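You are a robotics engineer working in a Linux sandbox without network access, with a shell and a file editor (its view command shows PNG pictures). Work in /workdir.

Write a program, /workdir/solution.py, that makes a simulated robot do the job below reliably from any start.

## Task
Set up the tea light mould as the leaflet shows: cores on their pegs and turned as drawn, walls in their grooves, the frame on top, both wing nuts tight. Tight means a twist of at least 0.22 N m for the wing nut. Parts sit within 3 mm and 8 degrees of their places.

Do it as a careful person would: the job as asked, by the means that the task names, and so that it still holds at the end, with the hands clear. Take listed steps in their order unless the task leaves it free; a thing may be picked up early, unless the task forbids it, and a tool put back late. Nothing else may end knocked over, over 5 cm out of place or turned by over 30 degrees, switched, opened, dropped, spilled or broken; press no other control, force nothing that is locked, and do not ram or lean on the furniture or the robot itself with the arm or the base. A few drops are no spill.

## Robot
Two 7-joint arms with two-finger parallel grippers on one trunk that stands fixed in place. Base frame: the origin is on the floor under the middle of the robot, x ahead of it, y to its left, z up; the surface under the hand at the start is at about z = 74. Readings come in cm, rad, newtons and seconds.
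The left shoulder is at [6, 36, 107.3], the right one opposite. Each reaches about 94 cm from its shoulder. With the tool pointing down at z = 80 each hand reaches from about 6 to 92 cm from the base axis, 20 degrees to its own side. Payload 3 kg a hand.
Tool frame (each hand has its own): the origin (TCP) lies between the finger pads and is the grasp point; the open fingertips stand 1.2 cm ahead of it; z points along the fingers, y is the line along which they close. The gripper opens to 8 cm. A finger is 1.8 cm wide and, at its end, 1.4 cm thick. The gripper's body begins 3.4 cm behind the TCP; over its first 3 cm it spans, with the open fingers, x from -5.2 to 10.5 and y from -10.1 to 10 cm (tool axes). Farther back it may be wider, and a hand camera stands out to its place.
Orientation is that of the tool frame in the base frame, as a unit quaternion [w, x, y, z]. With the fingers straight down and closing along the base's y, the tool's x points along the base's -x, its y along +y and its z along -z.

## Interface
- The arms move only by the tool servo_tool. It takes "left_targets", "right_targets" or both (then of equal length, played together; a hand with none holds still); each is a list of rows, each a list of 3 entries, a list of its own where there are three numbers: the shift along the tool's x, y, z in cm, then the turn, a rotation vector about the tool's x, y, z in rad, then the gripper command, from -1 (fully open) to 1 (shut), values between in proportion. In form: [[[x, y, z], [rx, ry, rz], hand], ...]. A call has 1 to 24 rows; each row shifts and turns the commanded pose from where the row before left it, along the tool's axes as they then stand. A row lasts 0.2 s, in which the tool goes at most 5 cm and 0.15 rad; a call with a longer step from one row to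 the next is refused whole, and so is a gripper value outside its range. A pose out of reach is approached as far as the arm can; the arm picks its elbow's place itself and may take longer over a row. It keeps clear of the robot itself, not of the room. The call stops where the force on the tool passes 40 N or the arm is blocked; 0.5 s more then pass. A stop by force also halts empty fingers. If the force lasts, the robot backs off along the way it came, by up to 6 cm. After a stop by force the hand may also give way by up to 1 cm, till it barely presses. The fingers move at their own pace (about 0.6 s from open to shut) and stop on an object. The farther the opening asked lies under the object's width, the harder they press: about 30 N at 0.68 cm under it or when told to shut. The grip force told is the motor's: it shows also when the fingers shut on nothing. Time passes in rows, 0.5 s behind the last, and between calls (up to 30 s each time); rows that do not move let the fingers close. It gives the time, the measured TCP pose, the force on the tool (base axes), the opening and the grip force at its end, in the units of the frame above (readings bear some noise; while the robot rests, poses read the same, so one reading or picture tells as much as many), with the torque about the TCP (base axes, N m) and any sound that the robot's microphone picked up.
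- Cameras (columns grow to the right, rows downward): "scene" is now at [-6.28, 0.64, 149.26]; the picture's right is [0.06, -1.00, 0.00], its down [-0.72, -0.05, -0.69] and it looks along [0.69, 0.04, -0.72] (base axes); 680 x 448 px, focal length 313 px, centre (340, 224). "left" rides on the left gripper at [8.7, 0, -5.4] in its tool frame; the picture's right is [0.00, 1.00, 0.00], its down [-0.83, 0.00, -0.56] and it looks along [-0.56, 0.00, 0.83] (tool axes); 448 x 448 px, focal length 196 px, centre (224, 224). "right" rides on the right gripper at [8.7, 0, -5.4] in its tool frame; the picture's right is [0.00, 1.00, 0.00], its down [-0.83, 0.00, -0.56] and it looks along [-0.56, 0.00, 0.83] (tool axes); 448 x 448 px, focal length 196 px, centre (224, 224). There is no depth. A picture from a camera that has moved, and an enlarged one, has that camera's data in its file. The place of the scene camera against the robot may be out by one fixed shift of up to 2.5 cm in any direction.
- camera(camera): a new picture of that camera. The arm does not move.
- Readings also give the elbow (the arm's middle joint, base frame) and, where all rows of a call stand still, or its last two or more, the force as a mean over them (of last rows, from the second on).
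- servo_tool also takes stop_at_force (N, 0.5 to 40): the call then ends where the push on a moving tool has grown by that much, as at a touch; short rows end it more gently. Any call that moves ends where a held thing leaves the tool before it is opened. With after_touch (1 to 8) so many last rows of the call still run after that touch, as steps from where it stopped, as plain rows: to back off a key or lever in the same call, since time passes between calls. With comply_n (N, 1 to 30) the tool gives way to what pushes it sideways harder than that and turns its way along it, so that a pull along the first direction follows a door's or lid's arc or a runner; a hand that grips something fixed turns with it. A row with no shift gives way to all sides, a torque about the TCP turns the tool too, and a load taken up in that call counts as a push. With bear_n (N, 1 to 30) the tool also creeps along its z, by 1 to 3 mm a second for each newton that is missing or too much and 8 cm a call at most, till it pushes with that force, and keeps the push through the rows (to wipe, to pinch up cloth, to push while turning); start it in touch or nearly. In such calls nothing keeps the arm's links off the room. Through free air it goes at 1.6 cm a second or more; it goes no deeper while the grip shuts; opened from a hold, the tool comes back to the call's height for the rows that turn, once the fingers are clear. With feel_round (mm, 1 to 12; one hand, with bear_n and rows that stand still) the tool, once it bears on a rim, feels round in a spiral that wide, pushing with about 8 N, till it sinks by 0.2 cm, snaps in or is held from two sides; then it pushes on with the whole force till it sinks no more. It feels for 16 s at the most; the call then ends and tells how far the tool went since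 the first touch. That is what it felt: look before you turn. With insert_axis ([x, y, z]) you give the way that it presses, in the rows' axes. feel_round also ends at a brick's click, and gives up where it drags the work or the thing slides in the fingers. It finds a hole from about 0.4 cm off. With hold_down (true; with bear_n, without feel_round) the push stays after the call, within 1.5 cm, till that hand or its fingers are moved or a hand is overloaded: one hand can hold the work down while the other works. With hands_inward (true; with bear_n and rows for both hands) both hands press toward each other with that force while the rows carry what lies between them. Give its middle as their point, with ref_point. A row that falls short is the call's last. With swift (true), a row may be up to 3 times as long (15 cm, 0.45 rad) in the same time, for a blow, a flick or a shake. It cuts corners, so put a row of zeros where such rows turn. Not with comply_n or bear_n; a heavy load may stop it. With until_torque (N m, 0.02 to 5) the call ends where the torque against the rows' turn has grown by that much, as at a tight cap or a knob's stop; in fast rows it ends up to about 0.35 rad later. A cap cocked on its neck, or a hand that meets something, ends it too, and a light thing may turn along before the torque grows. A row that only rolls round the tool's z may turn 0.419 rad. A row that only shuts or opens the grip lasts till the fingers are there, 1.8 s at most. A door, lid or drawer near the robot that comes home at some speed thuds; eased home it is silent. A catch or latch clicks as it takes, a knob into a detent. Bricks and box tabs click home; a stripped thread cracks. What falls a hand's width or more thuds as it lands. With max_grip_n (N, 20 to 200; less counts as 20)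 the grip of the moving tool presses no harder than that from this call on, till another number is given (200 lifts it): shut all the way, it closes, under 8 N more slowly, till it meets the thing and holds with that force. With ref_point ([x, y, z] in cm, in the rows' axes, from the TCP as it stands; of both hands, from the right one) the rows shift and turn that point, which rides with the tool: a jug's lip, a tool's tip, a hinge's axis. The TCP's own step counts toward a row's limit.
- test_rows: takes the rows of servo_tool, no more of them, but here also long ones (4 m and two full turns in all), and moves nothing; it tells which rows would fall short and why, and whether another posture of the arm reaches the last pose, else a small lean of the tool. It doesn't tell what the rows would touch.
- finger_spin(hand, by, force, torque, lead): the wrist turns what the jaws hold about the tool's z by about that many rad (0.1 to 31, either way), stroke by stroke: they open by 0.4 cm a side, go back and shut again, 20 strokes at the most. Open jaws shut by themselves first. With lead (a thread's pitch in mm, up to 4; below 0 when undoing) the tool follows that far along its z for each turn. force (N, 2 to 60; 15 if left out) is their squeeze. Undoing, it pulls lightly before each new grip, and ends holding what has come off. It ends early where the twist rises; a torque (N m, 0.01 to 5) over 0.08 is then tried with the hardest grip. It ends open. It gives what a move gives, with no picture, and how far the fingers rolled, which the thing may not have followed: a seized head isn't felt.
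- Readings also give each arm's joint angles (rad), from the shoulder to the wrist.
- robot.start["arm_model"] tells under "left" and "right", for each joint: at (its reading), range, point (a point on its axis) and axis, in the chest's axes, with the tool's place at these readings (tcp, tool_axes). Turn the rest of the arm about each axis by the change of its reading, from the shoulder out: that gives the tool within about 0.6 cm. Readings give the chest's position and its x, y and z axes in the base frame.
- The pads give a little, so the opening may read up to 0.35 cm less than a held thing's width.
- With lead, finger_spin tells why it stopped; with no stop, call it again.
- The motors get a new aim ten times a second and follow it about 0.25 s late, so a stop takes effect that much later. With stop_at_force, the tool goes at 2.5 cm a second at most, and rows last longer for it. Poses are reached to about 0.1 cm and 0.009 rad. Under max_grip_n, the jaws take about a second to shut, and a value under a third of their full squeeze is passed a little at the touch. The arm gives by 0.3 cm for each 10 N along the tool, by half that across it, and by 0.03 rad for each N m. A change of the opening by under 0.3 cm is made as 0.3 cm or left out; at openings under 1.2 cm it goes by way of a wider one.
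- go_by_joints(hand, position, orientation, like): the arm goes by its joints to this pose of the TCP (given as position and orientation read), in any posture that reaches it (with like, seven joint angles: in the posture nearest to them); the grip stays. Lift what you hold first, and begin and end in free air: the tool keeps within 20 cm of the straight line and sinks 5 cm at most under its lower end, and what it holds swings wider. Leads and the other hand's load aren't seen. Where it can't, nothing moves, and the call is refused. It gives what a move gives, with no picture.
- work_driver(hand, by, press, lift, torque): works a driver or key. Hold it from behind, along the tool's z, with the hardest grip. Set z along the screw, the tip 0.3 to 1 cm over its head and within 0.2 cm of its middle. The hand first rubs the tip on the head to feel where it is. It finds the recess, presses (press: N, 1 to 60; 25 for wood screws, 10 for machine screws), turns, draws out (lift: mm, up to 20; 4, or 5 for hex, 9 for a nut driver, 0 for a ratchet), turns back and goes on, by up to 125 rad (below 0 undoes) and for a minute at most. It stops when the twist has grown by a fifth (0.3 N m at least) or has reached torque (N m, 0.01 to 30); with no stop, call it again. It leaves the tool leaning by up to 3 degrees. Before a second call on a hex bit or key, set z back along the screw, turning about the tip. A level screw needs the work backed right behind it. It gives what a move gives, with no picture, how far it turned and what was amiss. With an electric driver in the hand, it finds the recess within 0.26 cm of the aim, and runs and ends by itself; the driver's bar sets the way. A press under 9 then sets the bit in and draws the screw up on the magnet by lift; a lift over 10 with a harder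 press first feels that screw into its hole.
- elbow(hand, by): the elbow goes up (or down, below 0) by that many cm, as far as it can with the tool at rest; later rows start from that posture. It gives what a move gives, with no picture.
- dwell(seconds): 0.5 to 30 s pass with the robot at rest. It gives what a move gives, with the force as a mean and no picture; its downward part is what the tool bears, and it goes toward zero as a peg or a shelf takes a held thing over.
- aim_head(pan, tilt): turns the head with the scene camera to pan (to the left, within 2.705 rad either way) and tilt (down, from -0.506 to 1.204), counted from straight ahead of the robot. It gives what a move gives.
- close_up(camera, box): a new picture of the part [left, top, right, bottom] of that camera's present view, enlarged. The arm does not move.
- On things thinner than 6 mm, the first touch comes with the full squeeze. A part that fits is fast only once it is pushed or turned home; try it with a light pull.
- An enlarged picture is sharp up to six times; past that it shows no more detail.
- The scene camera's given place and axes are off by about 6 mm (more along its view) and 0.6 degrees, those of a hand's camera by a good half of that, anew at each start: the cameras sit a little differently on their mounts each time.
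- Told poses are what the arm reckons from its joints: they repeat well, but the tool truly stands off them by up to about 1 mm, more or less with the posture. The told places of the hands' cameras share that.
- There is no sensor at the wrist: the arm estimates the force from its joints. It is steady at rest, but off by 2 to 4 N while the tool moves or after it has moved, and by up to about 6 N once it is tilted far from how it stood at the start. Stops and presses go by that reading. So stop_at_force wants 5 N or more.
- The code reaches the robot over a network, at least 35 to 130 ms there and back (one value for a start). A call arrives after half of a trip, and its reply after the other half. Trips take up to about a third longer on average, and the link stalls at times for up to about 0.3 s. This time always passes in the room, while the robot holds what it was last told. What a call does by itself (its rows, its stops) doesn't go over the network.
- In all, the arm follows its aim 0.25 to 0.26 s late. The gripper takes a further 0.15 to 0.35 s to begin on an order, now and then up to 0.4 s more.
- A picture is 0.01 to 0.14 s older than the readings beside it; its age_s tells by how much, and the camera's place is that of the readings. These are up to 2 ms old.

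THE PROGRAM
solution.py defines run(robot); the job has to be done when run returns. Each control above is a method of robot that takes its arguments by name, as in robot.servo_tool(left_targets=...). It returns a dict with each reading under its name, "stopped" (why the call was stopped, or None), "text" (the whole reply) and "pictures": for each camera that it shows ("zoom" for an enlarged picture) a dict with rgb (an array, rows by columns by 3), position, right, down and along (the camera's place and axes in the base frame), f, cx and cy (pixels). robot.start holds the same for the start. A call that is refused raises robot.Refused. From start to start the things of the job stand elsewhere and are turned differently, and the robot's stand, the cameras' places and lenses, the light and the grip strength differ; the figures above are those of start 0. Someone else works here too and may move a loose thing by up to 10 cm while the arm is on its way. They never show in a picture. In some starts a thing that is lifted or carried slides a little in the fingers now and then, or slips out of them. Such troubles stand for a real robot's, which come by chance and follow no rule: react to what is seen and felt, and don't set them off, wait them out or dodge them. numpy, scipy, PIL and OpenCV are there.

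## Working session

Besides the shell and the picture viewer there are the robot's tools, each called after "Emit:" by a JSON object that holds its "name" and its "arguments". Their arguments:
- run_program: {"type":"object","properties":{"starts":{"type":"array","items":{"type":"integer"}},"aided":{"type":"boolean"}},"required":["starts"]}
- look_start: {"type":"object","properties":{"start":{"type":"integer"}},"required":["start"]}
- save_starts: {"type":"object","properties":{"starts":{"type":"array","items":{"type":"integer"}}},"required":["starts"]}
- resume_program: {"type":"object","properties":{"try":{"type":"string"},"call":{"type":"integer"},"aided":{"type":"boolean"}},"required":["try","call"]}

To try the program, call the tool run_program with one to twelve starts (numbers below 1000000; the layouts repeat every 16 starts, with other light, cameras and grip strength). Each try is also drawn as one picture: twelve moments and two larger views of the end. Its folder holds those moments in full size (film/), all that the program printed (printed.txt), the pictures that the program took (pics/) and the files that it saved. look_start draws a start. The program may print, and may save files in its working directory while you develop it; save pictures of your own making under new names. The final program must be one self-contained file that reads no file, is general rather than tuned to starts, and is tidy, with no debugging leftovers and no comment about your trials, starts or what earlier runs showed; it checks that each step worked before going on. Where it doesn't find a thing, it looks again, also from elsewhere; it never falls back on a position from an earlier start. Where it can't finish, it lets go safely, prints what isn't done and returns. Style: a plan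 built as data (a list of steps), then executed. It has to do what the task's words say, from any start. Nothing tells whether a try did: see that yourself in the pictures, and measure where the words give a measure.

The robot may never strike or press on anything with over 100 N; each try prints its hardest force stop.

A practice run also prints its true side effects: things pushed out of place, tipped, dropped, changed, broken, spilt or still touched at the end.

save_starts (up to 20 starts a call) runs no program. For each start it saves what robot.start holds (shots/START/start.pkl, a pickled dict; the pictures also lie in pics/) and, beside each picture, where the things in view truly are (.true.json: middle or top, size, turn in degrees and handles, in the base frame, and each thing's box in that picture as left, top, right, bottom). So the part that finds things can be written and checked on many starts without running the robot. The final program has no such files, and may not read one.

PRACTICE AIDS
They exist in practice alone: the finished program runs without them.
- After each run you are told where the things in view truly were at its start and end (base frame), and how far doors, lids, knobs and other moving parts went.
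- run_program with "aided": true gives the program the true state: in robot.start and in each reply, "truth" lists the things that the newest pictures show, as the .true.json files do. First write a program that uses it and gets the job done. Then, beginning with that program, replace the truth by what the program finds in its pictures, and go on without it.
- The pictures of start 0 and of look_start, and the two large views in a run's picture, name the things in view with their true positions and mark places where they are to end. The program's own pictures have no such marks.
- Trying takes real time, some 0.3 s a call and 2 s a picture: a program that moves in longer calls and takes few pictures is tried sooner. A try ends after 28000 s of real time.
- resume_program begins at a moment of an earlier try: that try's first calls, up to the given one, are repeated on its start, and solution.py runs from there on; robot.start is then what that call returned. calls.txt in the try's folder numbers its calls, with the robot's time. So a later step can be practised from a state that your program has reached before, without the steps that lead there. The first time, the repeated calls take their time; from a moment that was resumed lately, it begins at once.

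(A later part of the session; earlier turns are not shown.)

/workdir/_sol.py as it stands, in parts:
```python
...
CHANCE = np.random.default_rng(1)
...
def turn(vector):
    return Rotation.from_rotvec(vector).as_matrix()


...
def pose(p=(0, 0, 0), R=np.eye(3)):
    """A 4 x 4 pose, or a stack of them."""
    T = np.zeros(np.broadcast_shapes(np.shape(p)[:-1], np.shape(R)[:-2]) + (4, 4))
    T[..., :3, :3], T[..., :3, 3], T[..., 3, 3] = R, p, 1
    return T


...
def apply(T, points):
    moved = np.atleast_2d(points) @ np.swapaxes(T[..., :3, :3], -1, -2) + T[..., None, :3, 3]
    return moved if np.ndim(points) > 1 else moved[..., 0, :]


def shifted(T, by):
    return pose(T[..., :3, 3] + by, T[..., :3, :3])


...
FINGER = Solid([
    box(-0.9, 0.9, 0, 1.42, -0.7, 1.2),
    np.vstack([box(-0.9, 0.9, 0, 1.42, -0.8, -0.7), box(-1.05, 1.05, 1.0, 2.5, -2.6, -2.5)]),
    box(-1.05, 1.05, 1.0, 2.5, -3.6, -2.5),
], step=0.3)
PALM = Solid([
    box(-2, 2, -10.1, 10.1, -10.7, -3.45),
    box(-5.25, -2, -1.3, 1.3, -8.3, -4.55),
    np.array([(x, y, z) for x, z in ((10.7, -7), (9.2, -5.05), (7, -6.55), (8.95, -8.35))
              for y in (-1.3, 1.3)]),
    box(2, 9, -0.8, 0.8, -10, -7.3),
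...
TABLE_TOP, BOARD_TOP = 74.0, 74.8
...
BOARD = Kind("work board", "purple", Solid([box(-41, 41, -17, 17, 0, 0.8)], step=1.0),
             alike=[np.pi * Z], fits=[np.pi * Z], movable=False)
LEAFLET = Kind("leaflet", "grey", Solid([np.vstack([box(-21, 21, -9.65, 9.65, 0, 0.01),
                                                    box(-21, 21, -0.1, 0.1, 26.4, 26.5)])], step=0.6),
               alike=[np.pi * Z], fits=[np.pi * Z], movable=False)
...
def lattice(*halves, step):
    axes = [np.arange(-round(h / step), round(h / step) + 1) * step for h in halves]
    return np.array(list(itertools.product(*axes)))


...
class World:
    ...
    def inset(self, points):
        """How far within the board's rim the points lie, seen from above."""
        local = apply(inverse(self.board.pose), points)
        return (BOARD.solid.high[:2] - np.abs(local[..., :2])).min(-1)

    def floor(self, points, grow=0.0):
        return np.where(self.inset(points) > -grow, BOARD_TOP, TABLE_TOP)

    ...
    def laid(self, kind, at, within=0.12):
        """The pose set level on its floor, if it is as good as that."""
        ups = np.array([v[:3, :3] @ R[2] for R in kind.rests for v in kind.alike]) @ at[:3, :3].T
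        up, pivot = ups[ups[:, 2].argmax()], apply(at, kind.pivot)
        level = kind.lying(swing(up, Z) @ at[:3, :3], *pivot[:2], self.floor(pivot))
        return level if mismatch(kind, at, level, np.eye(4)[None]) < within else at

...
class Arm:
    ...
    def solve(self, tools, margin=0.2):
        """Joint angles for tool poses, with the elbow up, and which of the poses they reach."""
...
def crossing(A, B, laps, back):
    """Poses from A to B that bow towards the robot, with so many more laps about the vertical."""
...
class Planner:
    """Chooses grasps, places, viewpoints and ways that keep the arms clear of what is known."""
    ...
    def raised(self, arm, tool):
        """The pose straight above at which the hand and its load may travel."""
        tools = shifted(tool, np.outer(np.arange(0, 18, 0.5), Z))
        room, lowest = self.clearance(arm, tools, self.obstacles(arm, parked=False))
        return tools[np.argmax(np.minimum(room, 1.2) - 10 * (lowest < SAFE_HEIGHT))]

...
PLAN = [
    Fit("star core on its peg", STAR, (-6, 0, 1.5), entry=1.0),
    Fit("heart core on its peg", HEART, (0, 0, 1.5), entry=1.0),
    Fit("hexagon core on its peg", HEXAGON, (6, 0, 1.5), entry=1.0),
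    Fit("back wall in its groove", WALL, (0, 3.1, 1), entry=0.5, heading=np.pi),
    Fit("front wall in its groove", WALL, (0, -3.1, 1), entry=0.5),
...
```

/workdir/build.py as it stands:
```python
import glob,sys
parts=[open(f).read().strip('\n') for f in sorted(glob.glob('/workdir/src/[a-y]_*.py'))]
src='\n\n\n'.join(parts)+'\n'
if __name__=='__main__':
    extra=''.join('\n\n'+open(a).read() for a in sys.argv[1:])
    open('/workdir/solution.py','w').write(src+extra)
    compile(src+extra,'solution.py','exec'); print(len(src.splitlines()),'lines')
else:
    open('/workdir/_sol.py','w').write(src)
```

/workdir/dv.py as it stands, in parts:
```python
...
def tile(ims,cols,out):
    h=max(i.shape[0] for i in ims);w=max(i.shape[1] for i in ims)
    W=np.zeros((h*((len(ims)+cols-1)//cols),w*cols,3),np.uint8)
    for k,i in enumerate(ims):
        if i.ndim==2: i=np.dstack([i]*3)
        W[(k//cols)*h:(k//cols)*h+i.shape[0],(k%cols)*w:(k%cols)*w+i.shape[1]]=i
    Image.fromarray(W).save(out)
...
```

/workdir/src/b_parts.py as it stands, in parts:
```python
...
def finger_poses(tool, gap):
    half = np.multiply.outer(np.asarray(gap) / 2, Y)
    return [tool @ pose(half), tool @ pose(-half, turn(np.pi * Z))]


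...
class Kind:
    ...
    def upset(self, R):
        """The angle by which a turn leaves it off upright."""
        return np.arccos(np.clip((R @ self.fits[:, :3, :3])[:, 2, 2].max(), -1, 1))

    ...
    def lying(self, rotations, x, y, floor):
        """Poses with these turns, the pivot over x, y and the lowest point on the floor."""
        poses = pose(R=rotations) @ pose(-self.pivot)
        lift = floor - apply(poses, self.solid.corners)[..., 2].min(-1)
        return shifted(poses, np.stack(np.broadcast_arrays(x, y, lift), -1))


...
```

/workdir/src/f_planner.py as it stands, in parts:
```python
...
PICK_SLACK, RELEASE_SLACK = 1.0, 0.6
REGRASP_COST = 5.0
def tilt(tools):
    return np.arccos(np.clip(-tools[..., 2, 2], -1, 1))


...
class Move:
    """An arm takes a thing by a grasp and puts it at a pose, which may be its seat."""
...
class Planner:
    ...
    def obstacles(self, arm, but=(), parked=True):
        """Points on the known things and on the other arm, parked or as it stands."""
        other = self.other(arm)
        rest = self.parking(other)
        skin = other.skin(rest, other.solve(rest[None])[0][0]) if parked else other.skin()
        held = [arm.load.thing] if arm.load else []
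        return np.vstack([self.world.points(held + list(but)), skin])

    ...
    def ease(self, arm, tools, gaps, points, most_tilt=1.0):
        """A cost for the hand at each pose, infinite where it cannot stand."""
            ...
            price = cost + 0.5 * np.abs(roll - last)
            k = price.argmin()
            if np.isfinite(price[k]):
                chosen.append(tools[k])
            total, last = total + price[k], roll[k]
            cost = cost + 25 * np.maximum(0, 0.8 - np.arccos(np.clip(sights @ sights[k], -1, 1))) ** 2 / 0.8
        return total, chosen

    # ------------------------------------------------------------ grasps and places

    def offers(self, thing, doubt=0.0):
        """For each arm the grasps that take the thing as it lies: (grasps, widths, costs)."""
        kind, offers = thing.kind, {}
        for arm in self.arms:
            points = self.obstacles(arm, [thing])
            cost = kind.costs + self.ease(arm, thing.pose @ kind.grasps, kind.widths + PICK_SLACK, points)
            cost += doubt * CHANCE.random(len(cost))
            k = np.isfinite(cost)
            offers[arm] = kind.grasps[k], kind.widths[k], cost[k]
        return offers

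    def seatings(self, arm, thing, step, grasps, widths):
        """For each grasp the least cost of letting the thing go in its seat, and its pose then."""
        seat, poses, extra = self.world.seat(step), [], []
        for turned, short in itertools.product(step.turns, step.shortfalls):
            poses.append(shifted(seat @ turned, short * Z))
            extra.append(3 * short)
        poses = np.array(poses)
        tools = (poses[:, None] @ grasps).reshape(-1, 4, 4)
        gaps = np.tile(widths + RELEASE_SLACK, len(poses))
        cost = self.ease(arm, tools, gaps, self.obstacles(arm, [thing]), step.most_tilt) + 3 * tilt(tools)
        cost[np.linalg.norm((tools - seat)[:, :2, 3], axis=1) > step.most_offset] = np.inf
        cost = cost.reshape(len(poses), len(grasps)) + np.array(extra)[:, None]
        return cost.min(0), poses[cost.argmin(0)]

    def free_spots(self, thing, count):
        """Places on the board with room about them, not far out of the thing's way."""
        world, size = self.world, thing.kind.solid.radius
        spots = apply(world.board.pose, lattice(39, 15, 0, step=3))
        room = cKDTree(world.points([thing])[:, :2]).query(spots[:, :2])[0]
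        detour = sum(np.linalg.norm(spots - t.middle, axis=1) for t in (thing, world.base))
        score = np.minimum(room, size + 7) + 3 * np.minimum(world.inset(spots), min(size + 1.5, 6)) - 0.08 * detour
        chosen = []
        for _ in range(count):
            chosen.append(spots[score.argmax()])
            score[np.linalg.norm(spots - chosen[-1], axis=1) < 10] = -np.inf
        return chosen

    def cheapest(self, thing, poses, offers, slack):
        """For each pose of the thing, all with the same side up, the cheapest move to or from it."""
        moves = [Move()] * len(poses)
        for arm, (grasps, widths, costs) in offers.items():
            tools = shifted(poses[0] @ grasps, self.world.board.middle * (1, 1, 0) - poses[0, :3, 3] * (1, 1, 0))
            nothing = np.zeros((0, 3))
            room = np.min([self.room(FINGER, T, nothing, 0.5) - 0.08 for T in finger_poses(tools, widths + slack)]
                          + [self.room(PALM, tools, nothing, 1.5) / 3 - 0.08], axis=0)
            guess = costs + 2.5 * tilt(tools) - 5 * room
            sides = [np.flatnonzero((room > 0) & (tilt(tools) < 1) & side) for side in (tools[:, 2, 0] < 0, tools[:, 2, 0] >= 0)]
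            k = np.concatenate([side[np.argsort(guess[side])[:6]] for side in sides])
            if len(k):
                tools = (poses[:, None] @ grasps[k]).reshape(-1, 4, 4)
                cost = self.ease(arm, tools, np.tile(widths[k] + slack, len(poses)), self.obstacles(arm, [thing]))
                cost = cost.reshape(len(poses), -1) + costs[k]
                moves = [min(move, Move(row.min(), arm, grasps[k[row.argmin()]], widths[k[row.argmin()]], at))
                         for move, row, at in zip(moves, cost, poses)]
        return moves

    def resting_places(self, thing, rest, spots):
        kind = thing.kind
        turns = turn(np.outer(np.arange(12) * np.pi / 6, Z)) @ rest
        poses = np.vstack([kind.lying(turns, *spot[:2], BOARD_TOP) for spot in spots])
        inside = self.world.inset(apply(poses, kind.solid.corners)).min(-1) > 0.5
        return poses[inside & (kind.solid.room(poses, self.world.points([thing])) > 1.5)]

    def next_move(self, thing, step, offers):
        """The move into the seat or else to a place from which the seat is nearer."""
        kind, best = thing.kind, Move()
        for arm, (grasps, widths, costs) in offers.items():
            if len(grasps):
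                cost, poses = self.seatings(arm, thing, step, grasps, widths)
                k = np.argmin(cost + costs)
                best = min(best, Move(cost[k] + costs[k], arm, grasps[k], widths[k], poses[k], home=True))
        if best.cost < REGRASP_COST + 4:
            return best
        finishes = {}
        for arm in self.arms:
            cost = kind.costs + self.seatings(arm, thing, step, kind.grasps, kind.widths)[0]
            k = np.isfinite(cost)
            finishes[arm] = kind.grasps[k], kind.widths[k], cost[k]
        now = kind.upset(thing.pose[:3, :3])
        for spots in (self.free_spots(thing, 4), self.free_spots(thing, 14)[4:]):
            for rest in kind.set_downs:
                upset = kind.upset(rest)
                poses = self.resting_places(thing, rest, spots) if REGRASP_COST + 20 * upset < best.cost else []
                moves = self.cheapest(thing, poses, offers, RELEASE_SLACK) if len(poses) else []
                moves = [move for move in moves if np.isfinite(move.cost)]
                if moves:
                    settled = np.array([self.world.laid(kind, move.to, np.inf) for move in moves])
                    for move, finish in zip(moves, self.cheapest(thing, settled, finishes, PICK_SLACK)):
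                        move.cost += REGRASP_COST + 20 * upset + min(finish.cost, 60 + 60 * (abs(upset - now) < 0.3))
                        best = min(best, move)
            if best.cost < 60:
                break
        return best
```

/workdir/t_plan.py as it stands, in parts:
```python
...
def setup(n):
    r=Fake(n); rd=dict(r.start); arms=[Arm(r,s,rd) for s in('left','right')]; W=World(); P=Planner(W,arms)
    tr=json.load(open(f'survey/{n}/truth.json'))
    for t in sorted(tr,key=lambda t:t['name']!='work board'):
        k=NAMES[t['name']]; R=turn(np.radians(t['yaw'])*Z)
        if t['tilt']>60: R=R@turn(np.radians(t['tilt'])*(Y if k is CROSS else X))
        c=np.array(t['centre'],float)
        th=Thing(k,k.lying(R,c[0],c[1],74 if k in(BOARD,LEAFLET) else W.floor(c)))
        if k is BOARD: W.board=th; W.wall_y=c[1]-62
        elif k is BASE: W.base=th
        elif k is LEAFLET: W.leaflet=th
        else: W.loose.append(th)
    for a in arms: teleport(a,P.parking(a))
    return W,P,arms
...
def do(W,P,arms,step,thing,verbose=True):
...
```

```bash
cd /workdir && python3 - <<'E'
s=open('src/f_planner.py').read()
i=s.index('    # ------------------------------------------------------------ grasps and places')
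s=s[:i]+'''    # ------------------------------------------------------------ grasps and places

    def offers(self, thing, doubt=0.0):
        """For each arm the grasps that take the thing as it lies: (grasps, widths, costs)."""
        kind, offers = thing.kind, {}
        for arm in self.arms:
            points = self.obstacles(arm, [thing])
            cost = kind.costs + self.ease(arm, thing.pose @ kind.grasps, kind.widths + PICK_SLACK, points)
            offers[arm] = kind.grasps, kind.widths, cost + doubt * CHANCE.random(len(cost))
        return offers

    def releases(self, arm, thing, poses, grasps, gaps, most_tilt=1.0):
        """The ease of each grasp (columns) at each pose of the thing (rows)."""
        tools = (poses[:, None] @ grasps).reshape(-1, 4, 4)
        cost = self.ease(arm, tools, np.tile(gaps, len(poses)), self.obstacles(arm, [thing]), most_tilt)
        return cost.reshape(len(poses), len(grasps))

    def seatings(self, arm, thing, step, grasps, widths):
        """For each grasp the least cost of letting the thing go in its seat, and its pose then."""
        seat = self.world.seat(step)
        poses = np.array([shifted(seat @ T, short * Z) for T in step.turns for short in step.shortfalls])
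        cost = self.releases(arm, thing, poses, grasps, widths + RELEASE_SLACK, step.most_tilt)
        tools = poses[:, None] @ grasps
        cost += 3 * tilt(tools) + 3 * np.tile(step.shortfalls, len(step.turns))[:, None]
        cost[np.linalg.norm((tools - seat)[..., :2, 3], axis=-1) > step.most_offset] = np.inf
        return cost.min(0), poses[cost.argmin(0)]

    def free_spots(self, thing, count):
        """Places on the board with room about them, not far out of the thing's way."""
        world, size = self.world, thing.kind.solid.radius
        spots = apply(world.board.pose, lattice(39, 15, 0, step=3))
        room = cKDTree(world.points([thing])[:, :2]).query(spots[:, :2])[0]
        detour = sum(np.linalg.norm(spots - t.middle, axis=1) for t in (thing, world.base))
        score = np.minimum(room, size + 9) + 3 * np.minimum(world.inset(spots), 6) - 0.08 * detour
        chosen = []
        for _ in range(count):
            chosen.append(spots[score.argmax()])
            score[np.linalg.norm(spots - chosen[-1], axis=1) < 10] = -np.inf
        return chosen

    def above_floor(self, at, grasps, gaps):
        """How freely each grasp stays off the board with the thing at the pose: 0 to 1, or less."""
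        tools = at @ grasps
        fingers = [apply(T, FINGER.corners)[..., 2].min(-1) for T in finger_poses(tools, gaps)]
        palm = apply(tools, PALM.corners)[..., 2].min(-1)
        room = np.minimum((np.min(fingers, axis=0) - BOARD_TOP - 0.08) / 0.4, (palm - BOARD_TOP - 0.25) / 1.2)
        return np.where(tilt(tools) < 1, np.minimum(room, 1), -1)

    def cheapest(self, thing, poses, offers, slack):
        """For each pose of the thing, all with the same side up, the cheapest offer that suits it."""
        moves = [Move() for _ in poses]
        for arm, (grasps, widths, costs) in offers.items():
            tools, room = poses[0] @ grasps, self.above_floor(poses[0], grasps, widths + slack)
            order = np.argsort(costs + 2.5 * tilt(tools) + 2.5 * (1 - room) ** 2)
            order = order[(room[order] > 0) & np.isfinite(costs[order])]
            k = order[np.unique(tools[order, :3, 0].round(1), axis=0, return_index=True)[1]]
            k = order[np.isin(order, k)][:14]
            if len(k):
                cost = self.releases(arm, thing, poses, grasps[k], widths[k] + slack) + costs[k]
                moves = [min(move, Move(row[j], arm, grasps[k[j]], widths[k[j]], at))
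                         for move, row, j, at in zip(moves, cost, cost.argmin(1), poses)]
        return moves

    def stops(self, thing, spots, finishes):
        """For each side that may be up: poses on the spots, and what it costs to go on from there."""
        kind, world, stops = thing.kind, self.world, []
        for rest in kind.set_downs:
            turns = turn(np.outer(np.arange(12) * np.pi / 6, Z)) @ rest
            poses = np.vstack([kind.lying(turns, *spot[:2], BOARD_TOP) for spot in spots])
            inside = world.inset(apply(poses, kind.solid.corners)).min(-1) > 0.5
            poses = poses[inside & (kind.solid.room(poses, world.points([thing])) > 1.5)]
            if len(poses):
                settled = np.array([world.laid(kind, at, np.inf) for at in poses])
                cost = np.array([move.cost for move in self.cheapest(thing, settled, finishes, PICK_SLACK)])
                if np.isfinite(cost).any():
                    k = np.isfinite(cost)
                    stops.append((poses[k], cost[k] + REGRASP_COST + 2 * kind.upset(rest)))
        return stops

    def leading_to(self, thing, stops):
        """For each arm and grasp, the cost of finishing by way of one of the stops."""
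        kind, finishes = thing.kind, {}
        for arm in self.arms:
            total = np.full(len(kind.grasps), np.inf)
            for poses, onward in stops:
                k = np.flatnonzero(self.above_floor(poses[0], kind.grasps, kind.widths + RELEASE_SLACK) > 0)
                some = CHANCE.permutation(len(poses))[:16]
                cost = self.releases(arm, thing, poses[some], kind.grasps[k], kind.widths[k] + RELEASE_SLACK)
                total[k] = np.minimum(total[k], (cost + onward[some, None]).min(0))
            finishes[arm] = kind.grasps, kind.widths, total + kind.costs
        return finishes

    def next_move(self, thing, step, offers):
        """The move into the seat or else to a place from which the seat is best reached."""
        kind, best = thing.kind, Move()
        for arm, (grasps, widths, costs) in offers.items():
            k = np.flatnonzero(np.isfinite(costs))
            if len(k):
                cost, poses = self.seatings(arm, thing, step, grasps[k], widths[k])
                j = np.argmin(cost + costs[k])
                best = min(best, Move(cost[j] + costs[k[j]], arm, grasps[k[j]], widths[k[j]], poses[j], True))
        if best.cost < REGRASP_COST + 4 or not any(np.isfinite(offer[2]).any() for offer in offers.values()):
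            return best
        finishes = {arm: (kind.grasps, kind.widths,
                          kind.costs + self.seatings(arm, thing, step, kind.grasps, kind.widths)[0])
                    for arm in self.arms}
        for spot_count in (5, 8, 8):
            stops = self.stops(thing, self.free_spots(thing, spot_count), finishes)
            for poses, onward in stops:
                for move, cost in zip(self.cheapest(thing, poses, offers, RELEASE_SLACK), onward):
                    move.cost += cost
                    best = min(best, move)
            if np.isfinite(best.cost):
                break
            finishes = self.leading_to(thing, stops)
        return best
'''
open('src/f_planner.py','w').write(s)
s=open('t_plan.py').read()
s=s.replace("74 if k in(BOARD,LEAFLET) else W.floor(c)","74 if k in(BOARD,LEAFLET) else (74.8 if abs(c[2]-74.8-np.ptp(apply(pose(R=R),k.solid.corners)[:,2])/2)<.45 else W.floor(c))")
open('t_plan.py','w').write(s)
E
(python3 t_plan.py 0 1 2 3 4 5 6 7 > /tmp/a.txt & python3 t_plan.py 8 9 10 11 12 13 14 15 > /tmp/b.txt; wait); cat /tmp/a.txt /tmp/b.txt | sed -E 's/[a-z]{4}: [lr][0-7] w[0-9.]+ t0>0 z[0-9]+ [0-9]s \| //g'
```

```text
import 2.5 {'star core': (4700, 7, 293), 'heart core': (1828, 5, 517), 'hexagon core': (3120, 8, 290), 'grooved wall': (528, 4, 542), 'cross wall': (2364, 6, 324), 'clamp frame': (304, 4, 922), 'wing nut': (1152, 12, 374)}
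0 groo: r8 w1.1 t30>30 z87 1s | cros: l6 w0.9 t15>15 z86 1s | wing: l12 w3.7 t45>34 up11 z84 2s, l0 w3.7 t0>0 z86 1s | wing: r13 w3.7 t45>34 up11 z84 1s, l1 w3.7 t0>0 z86 1s
1 !!FAIL cros: no clear way for the left arm | clam: l8 w1.2 t0>0 z86 1s | wing: l22 w3.7 t0>0 up90 z82 19s, l12 w3.7 t45>34 up11 z82 2s, l0 w3.7 t0>0 z86 1s | wing: l12 w3.7 t45>34 up11 z84 2s, l0 w3.7 t0>0 z86 1s
2 !!FAIL cros: no clear way for the left arm | wing: l12 w3.7 t45>34 up11 z90 2s, l0 w3.7 t0>0 z86 1s | !!FAIL wing: NONE
3 groo: r5 w1.1 t15>15 z89 1s | wing: l12 w3.7 t45>34 up11 z82 2s, l0 w3.7 t0>0 z86 1s | wing: r22 w3.7 t0>0 up90 z82 20s, r12 w3.7 t45>34 up11 z84 3s, r0 w3.7 t0>0 z86 1s
4 !!FAIL wing: NONE | wing: r12 w3.7 t45>34 up11 z84 2s, r0 w3.7 t0>0 z86 1s
5 cros: l6 w0.9 t15>15 z88 1s | wing: l11 w3.7 t45>34 up11 z87 3s, l0 w3.7 t0>0 z86 1s | !!FAIL wing: no clear way for the right arm
6 cros: l18 w5.7 t45>45 up0 z84 5s, l1 w0.9 t0>0 z86 1s | !!FAIL cros: no clear way for the right arm | !!FAIL cros: no clear way for the left arm | wing: l22 w3.7 t0>0 up90 z82 21s, l12 w3.7 t45>34 up11 z84 3s, l0 w3.7 t0>0 z86 1s | wing: r15 w3.7 t30>49 up11 z87 4s, r0 w3.7 t0>0 z86 1s
7 !!FAIL cros: NONE | wing: r16 w3.7 t45>34 up11 z82 2s, r1 w3.7 t0>0 z86 1s | wing: l15 w3.7 t45>34 up11 z87 3s, l1 w3.7 t0>0 z86 1s
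import 2.3 {'star core': (4700, 7, 293), 'heart core': (1828, 5, 517), 'hexagon core': (3120, 8, 290), 'grooved wall': (528, 4, 542), 'cross wall': (2364, 6, 324), 'clamp frame': (304, 4, 922), 'wing nut': (1152, 12, 374)}
8 groo: l6 w1.1 t15>15 z90 1s | wing: l22 w3.7 t0>0 up90 z82 19s, l12 w3.7 t45>34 up11 z84 2s, l0 w3.7 t0>0 z86 1s | !!FAIL wing: no clear way for the left arm
9 !!FAIL hear: no clear way for the left arm | wing: r12 w3.7 t45>34 up11 z96 2s, r0 w3.7 t0>0 z86 1s | wing: l12 w3.7 t45>34 up11 z82 2s, l0 w3.7 t0>0 z86 1s
10 groo: r7 w1.1 t0>0 up0 z84 1s, l2 w1.1 t0>0 z90 1s | wing: r12 w3.7 t45>34 up11 z84 1s, l0 w3.7 t0>0 z86 1s | wing: l12 w3.7 t45>34 up11 z84 2s, l0 w3.7 t0>0 z86 1s
11 groo: r5 w1.1 t15>15 z90 1s | cros: l6 w0.9 t15>15 z86 1s | cros: r6 w0.9 t15>15 s0.5 z91 1s | !!FAIL wing: NONE | wing: r13 w3.7 t45>34 up11 z82 2s, r0 w3.7 t0>0 z86 1s
12 clam: l8 w1.2 t0>0 z86 1s | wing: l12 w3.7 t45>34 up11 z82 3s, l0 w3.7 t0>0 z86 1s | wing: r12 w3.7 t45>34 up11 z82 2s, r0 w3.7 t0>0 z86 1s
13 wing: r15 w3.7 t45>34 up11 z84 2s, r2 w3.7 t0>0 z86 1s | wing: r22 w3.7 t0>0 up90 z82 24s, r12 w3.7 t45>34 up11 z84 2s, r0 w3.7 t0>0 z86 1s
14 !!FAIL wing: NONE | wing: l22 w3.7 t0>0 up90 z82 10s, l12 w3.7 t45>34 up11 z84 2s, l0 w3.7 t0>0 z86 1s
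15 cros: l9 w5.7 t0>0 s1.0 z86 5s | wing: l12 w3.7 t45>34 up11 z82 2s, l0 w3.7 t0>0 z86 1s | !!FAIL wing: NONE
```

```bash
cd /workdir && cat > /tmp/d.py <<'E'
import sys; sys.path.insert(0,'/workdir')
from t_plan import *
np.set_printoptions(precision=2,suppress=True,linewidth=200)
def upto(n,i):
    W,P,arms=setup(n)
    for step in PLAN[:i+1]:
        thing=min([t for t in W.loose if t.kind is step.kind],key=lambda t:np.linalg.norm(t.middle-W.seat(step)[:3,3]))
        if step is PLAN[i]: return W,P,arms,step,thing
        thing.pose=W.seat(step); W.loose.remove(thing); W.placed.append(thing)
for n,i in((2,11),(4,10),(11,10),(14,10),(15,11),(7,5)):
    W,P,arms,step,thing=upto(n,i)
    o=P.offers(thing); print(n,thing.middle,W.inset(thing.middle),thing.pose[2,:3],[np.isfinite(v[2]).sum() for v in o.values()],(P.above_floor(thing.pose,thing.kind.grasps,thing.kind.widths+1)>0).sum())
orig=Planner.route
def route(self,arm,goal):
    try: return orig(self,arm,goal)
    except Trouble:
        ends=np.array([self.raised(arm, arm.aim), self.raised(arm, goal)])
        print('ROUTE',arm.side,ends[:,:3,3],tilt(ends),arm.solve(ends),arm.joints)
        for laps in(0,1):
            path=crossing(*ends,laps,0); q,r=arm.solve(path,.08); print(r.astype(int),q[:,6])
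        raise
Planner.route=route
for n,i in((9,1),(6,6),(6,7),(2,7)):
    W,P,arms,step,thing=upto(n,i); print(n,do(W,P,arms,step,thing))
E
python3 /tmp/d.py
```

```text
import 2.3 {'star core': (4700, 7, 293), 'heart core': (1828, 5, 517), 'hexagon core': (3120, 8, 290), 'grooved wall': (528, 4, 542), 'cross wall': (2364, 6, 324), 'clamp frame': (304, 4, 922), 'wing nut': (1152, 12, 374)}
2 [ 50.1  -41.8   74.66] -1.5673332040063386 [ 0.    0.89 -0.45] [np.int64(0), np.int64(0)] 0
4 [68.3   9.7  75.55] 8.966483937474479 [0. 1. 0.] [np.int64(0), np.int64(0)] 58
11 [48.5  22.4  74.66] -1.7085928926712413 [ 0.    0.89 -0.45] [np.int64(0), np.int64(0)] 0
14 [ 64.3  -12.8   74.77] -0.9835236698395775 [0.   1.   0.02] [np.int64(0), np.int64(0)] 0
15 [ 79.1  -15.8   74.75] -1.1908193565544352 [ 0.    1.   -0.02] [np.int64(0), np.int64(0)] 0
7 [64.5 21.4 76.8] 9.280897831332773 [0. 0. 1.] [np.int64(423), np.int64(81)] 572
ROUTE left [[39.25 31.98 82.96]
 [38.09 31.41 82.  ]] [0.3 0. ] (array([[ 0.03,  0.05,  0.05,  2.75,  0.23,  0.63, -2.87],
       [ 0.07,  0.  ,  0.07,  2.94, -0.  ,  0.19, -2.77]]), array([ True, False])) [ 0.03  0.05  0.05  2.75  0.23  0.63 -2.87]
[1 1 1 1 1 0] [-2.87 -2.88 -2.88 -2.87 -2.84 -2.77]
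[1 1 1 1 1 1 1 1 1 1 1 1 1 1 1 1 1 1 1 1 1 1 1 1 1 1 1 1 1 1 1 1 1 1 1 1 1 1 1 1 1 1 1 1 1 1 1 1 1 1 1 1 1 0 0 0 0 0 0 0 1 1 1 1 0 0 0 0 0] [-2.87 -2.78 -2.68 -2.59 -2.5  -2.41 -2.32 -2.23 -2.13 -2.04 -1.95 -1.86 -1.77 -1.68 -1.58 -1.49 -1.4  -1.31 -1.22 -1.12 -1.03 -0.94 -0.85 -0.75 -0.66 -0.57 -0.48 -0.38 -0.29 -0.2  -0.11 -0.01  0.08
  0.17  0.27  0.36  0.45  0.54  0.64  0.73  0.82  0.92  1.01  1.11  1.2   1.29  1.39  1.48  1.58  1.67  1.77  1.86  1.95  2.05  2.15  2.24  2.34 -3.85 -3.75 -3.66 -3.56 -3.46 -3.37 -3.27 -3.17 -3.07
 -2.97 -2.87 -2.77]
9 (False, ['no clear way for the left arm'])
ROUTE right [[ 40.05 -31.88  83.61]
 [ 38.4  -31.2   81.75]] [0.3 0. ] (array([[ 0.03,  0.04,  0.05,  2.72,  0.22,  0.66, -2.86],
       [ 0.07,  0.02,  0.07,  2.94, -0.01,  0.18, -0.21]]), array([ True, False])) [ 0.03  0.04  0.05  2.72  0.22  0.66 -2.86]
[1 1 1 1 1 1 1 1 1 1 1 1 1 1 1 1 1 1 1 1 1 1 1 1 1 1 1 1 1 0] [-2.86 -2.77 -2.69 -2.6  -2.51 -2.43 -2.34 -2.26 -2.17 -2.08 -1.99 -1.91 -1.82 -1.73 -1.64 -1.55 -1.46 -1.37 -1.28 -1.19 -1.1  -1.01 -0.91 -0.82 -0.72 -0.62 -0.53 -0.42 -0.32 -0.21]
[1 1 1 1 1 1 1 1 1 0 0 0 0 0 0 0 0 0 1 1 1 1 1 1 1 1 1 1 1 1 1 1 1 1 1 1 1 1 1 1 1 1 1 1 1 0] [-2.86 -2.94 -3.03 -3.11 -3.2  -3.28 -3.36 -3.45 -3.53 -3.62 -3.7  -3.78 -3.87  2.33  2.25  2.17  2.08  2.    1.92  1.83  1.75  1.67  1.59  1.5   1.42  1.34  1.26  1.18  1.1   1.02  0.93  0.85  0.77
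  0.69  0.62  0.54  0.46  0.38  0.3   0.23  0.15  0.08  0.   -0.07 -0.14 -0.21]
6 (False, ['no clear way for the right arm'])
6 (True, ['l5 w0.9 t0>0 z90 1s'])
ROUTE left [[ 38.    40.   110.  ]
 [ 29.11  20.08  81.72]] [0.   0.79] (array([[-0.08, -0.75, -0.04,  2.67, -0.03,  1.22, -0.1 ],
       [ 0.44, -0.01,  0.44,  2.94, -1.69,  0.75, -0.27]]), array([ True, False])) [-0.08 -0.75 -0.04  2.67 -0.03  1.22 -0.1 ]
[1 1 1 1 1 1 1 1 0 0 0 0 0 0 0 0 0 0 0 0 0 0 0 0 0 0 0 0 0 0 0 0 0 0 0 0 0 0 0] [-0.1  -0.15 -0.21 -0.26 -0.32 -0.37 -0.42 -0.47 -0.52 -0.56 -0.61 -0.65 -0.7  -0.74 -0.78 -0.83 -0.87 -0.91 -0.97 -1.04 -1.06 -1.08 -1.11 -1.13 -1.15 -1.17 -1.19 -1.22 -1.25 -1.27 -1.18 -0.71 -0.36
 -0.3  -0.27 -0.25 -0.25 -0.25 -0.27]
[1 1 1 1 1 1 1 1 1 1 0 0 0 0 0 0 0 0 0 0 0 0 0 0 0 0 0 0 0 0 0 0 0 0 0 0 0 0 0 0 0 0 0 0 0 0 0] [-0.1  -0.01  0.08  0.17  0.27  0.36  0.45  0.55  0.64  0.74  0.84  0.94  1.04  1.14  1.24  1.34  1.45  1.55  1.65  1.76  1.85  1.95  2.03  2.1   2.21  2.32 -3.84 -3.73 -3.6  -3.48 -3.35 -3.22 -3.09
 -2.98 -2.86 -2.73 -2.48 -2.45 -1.56 -1.3  -1.11 -0.95 -0.8  -0.66 -0.52 -0.39 -0.27]
2 (False, ['no clear way for the left arm'])
```

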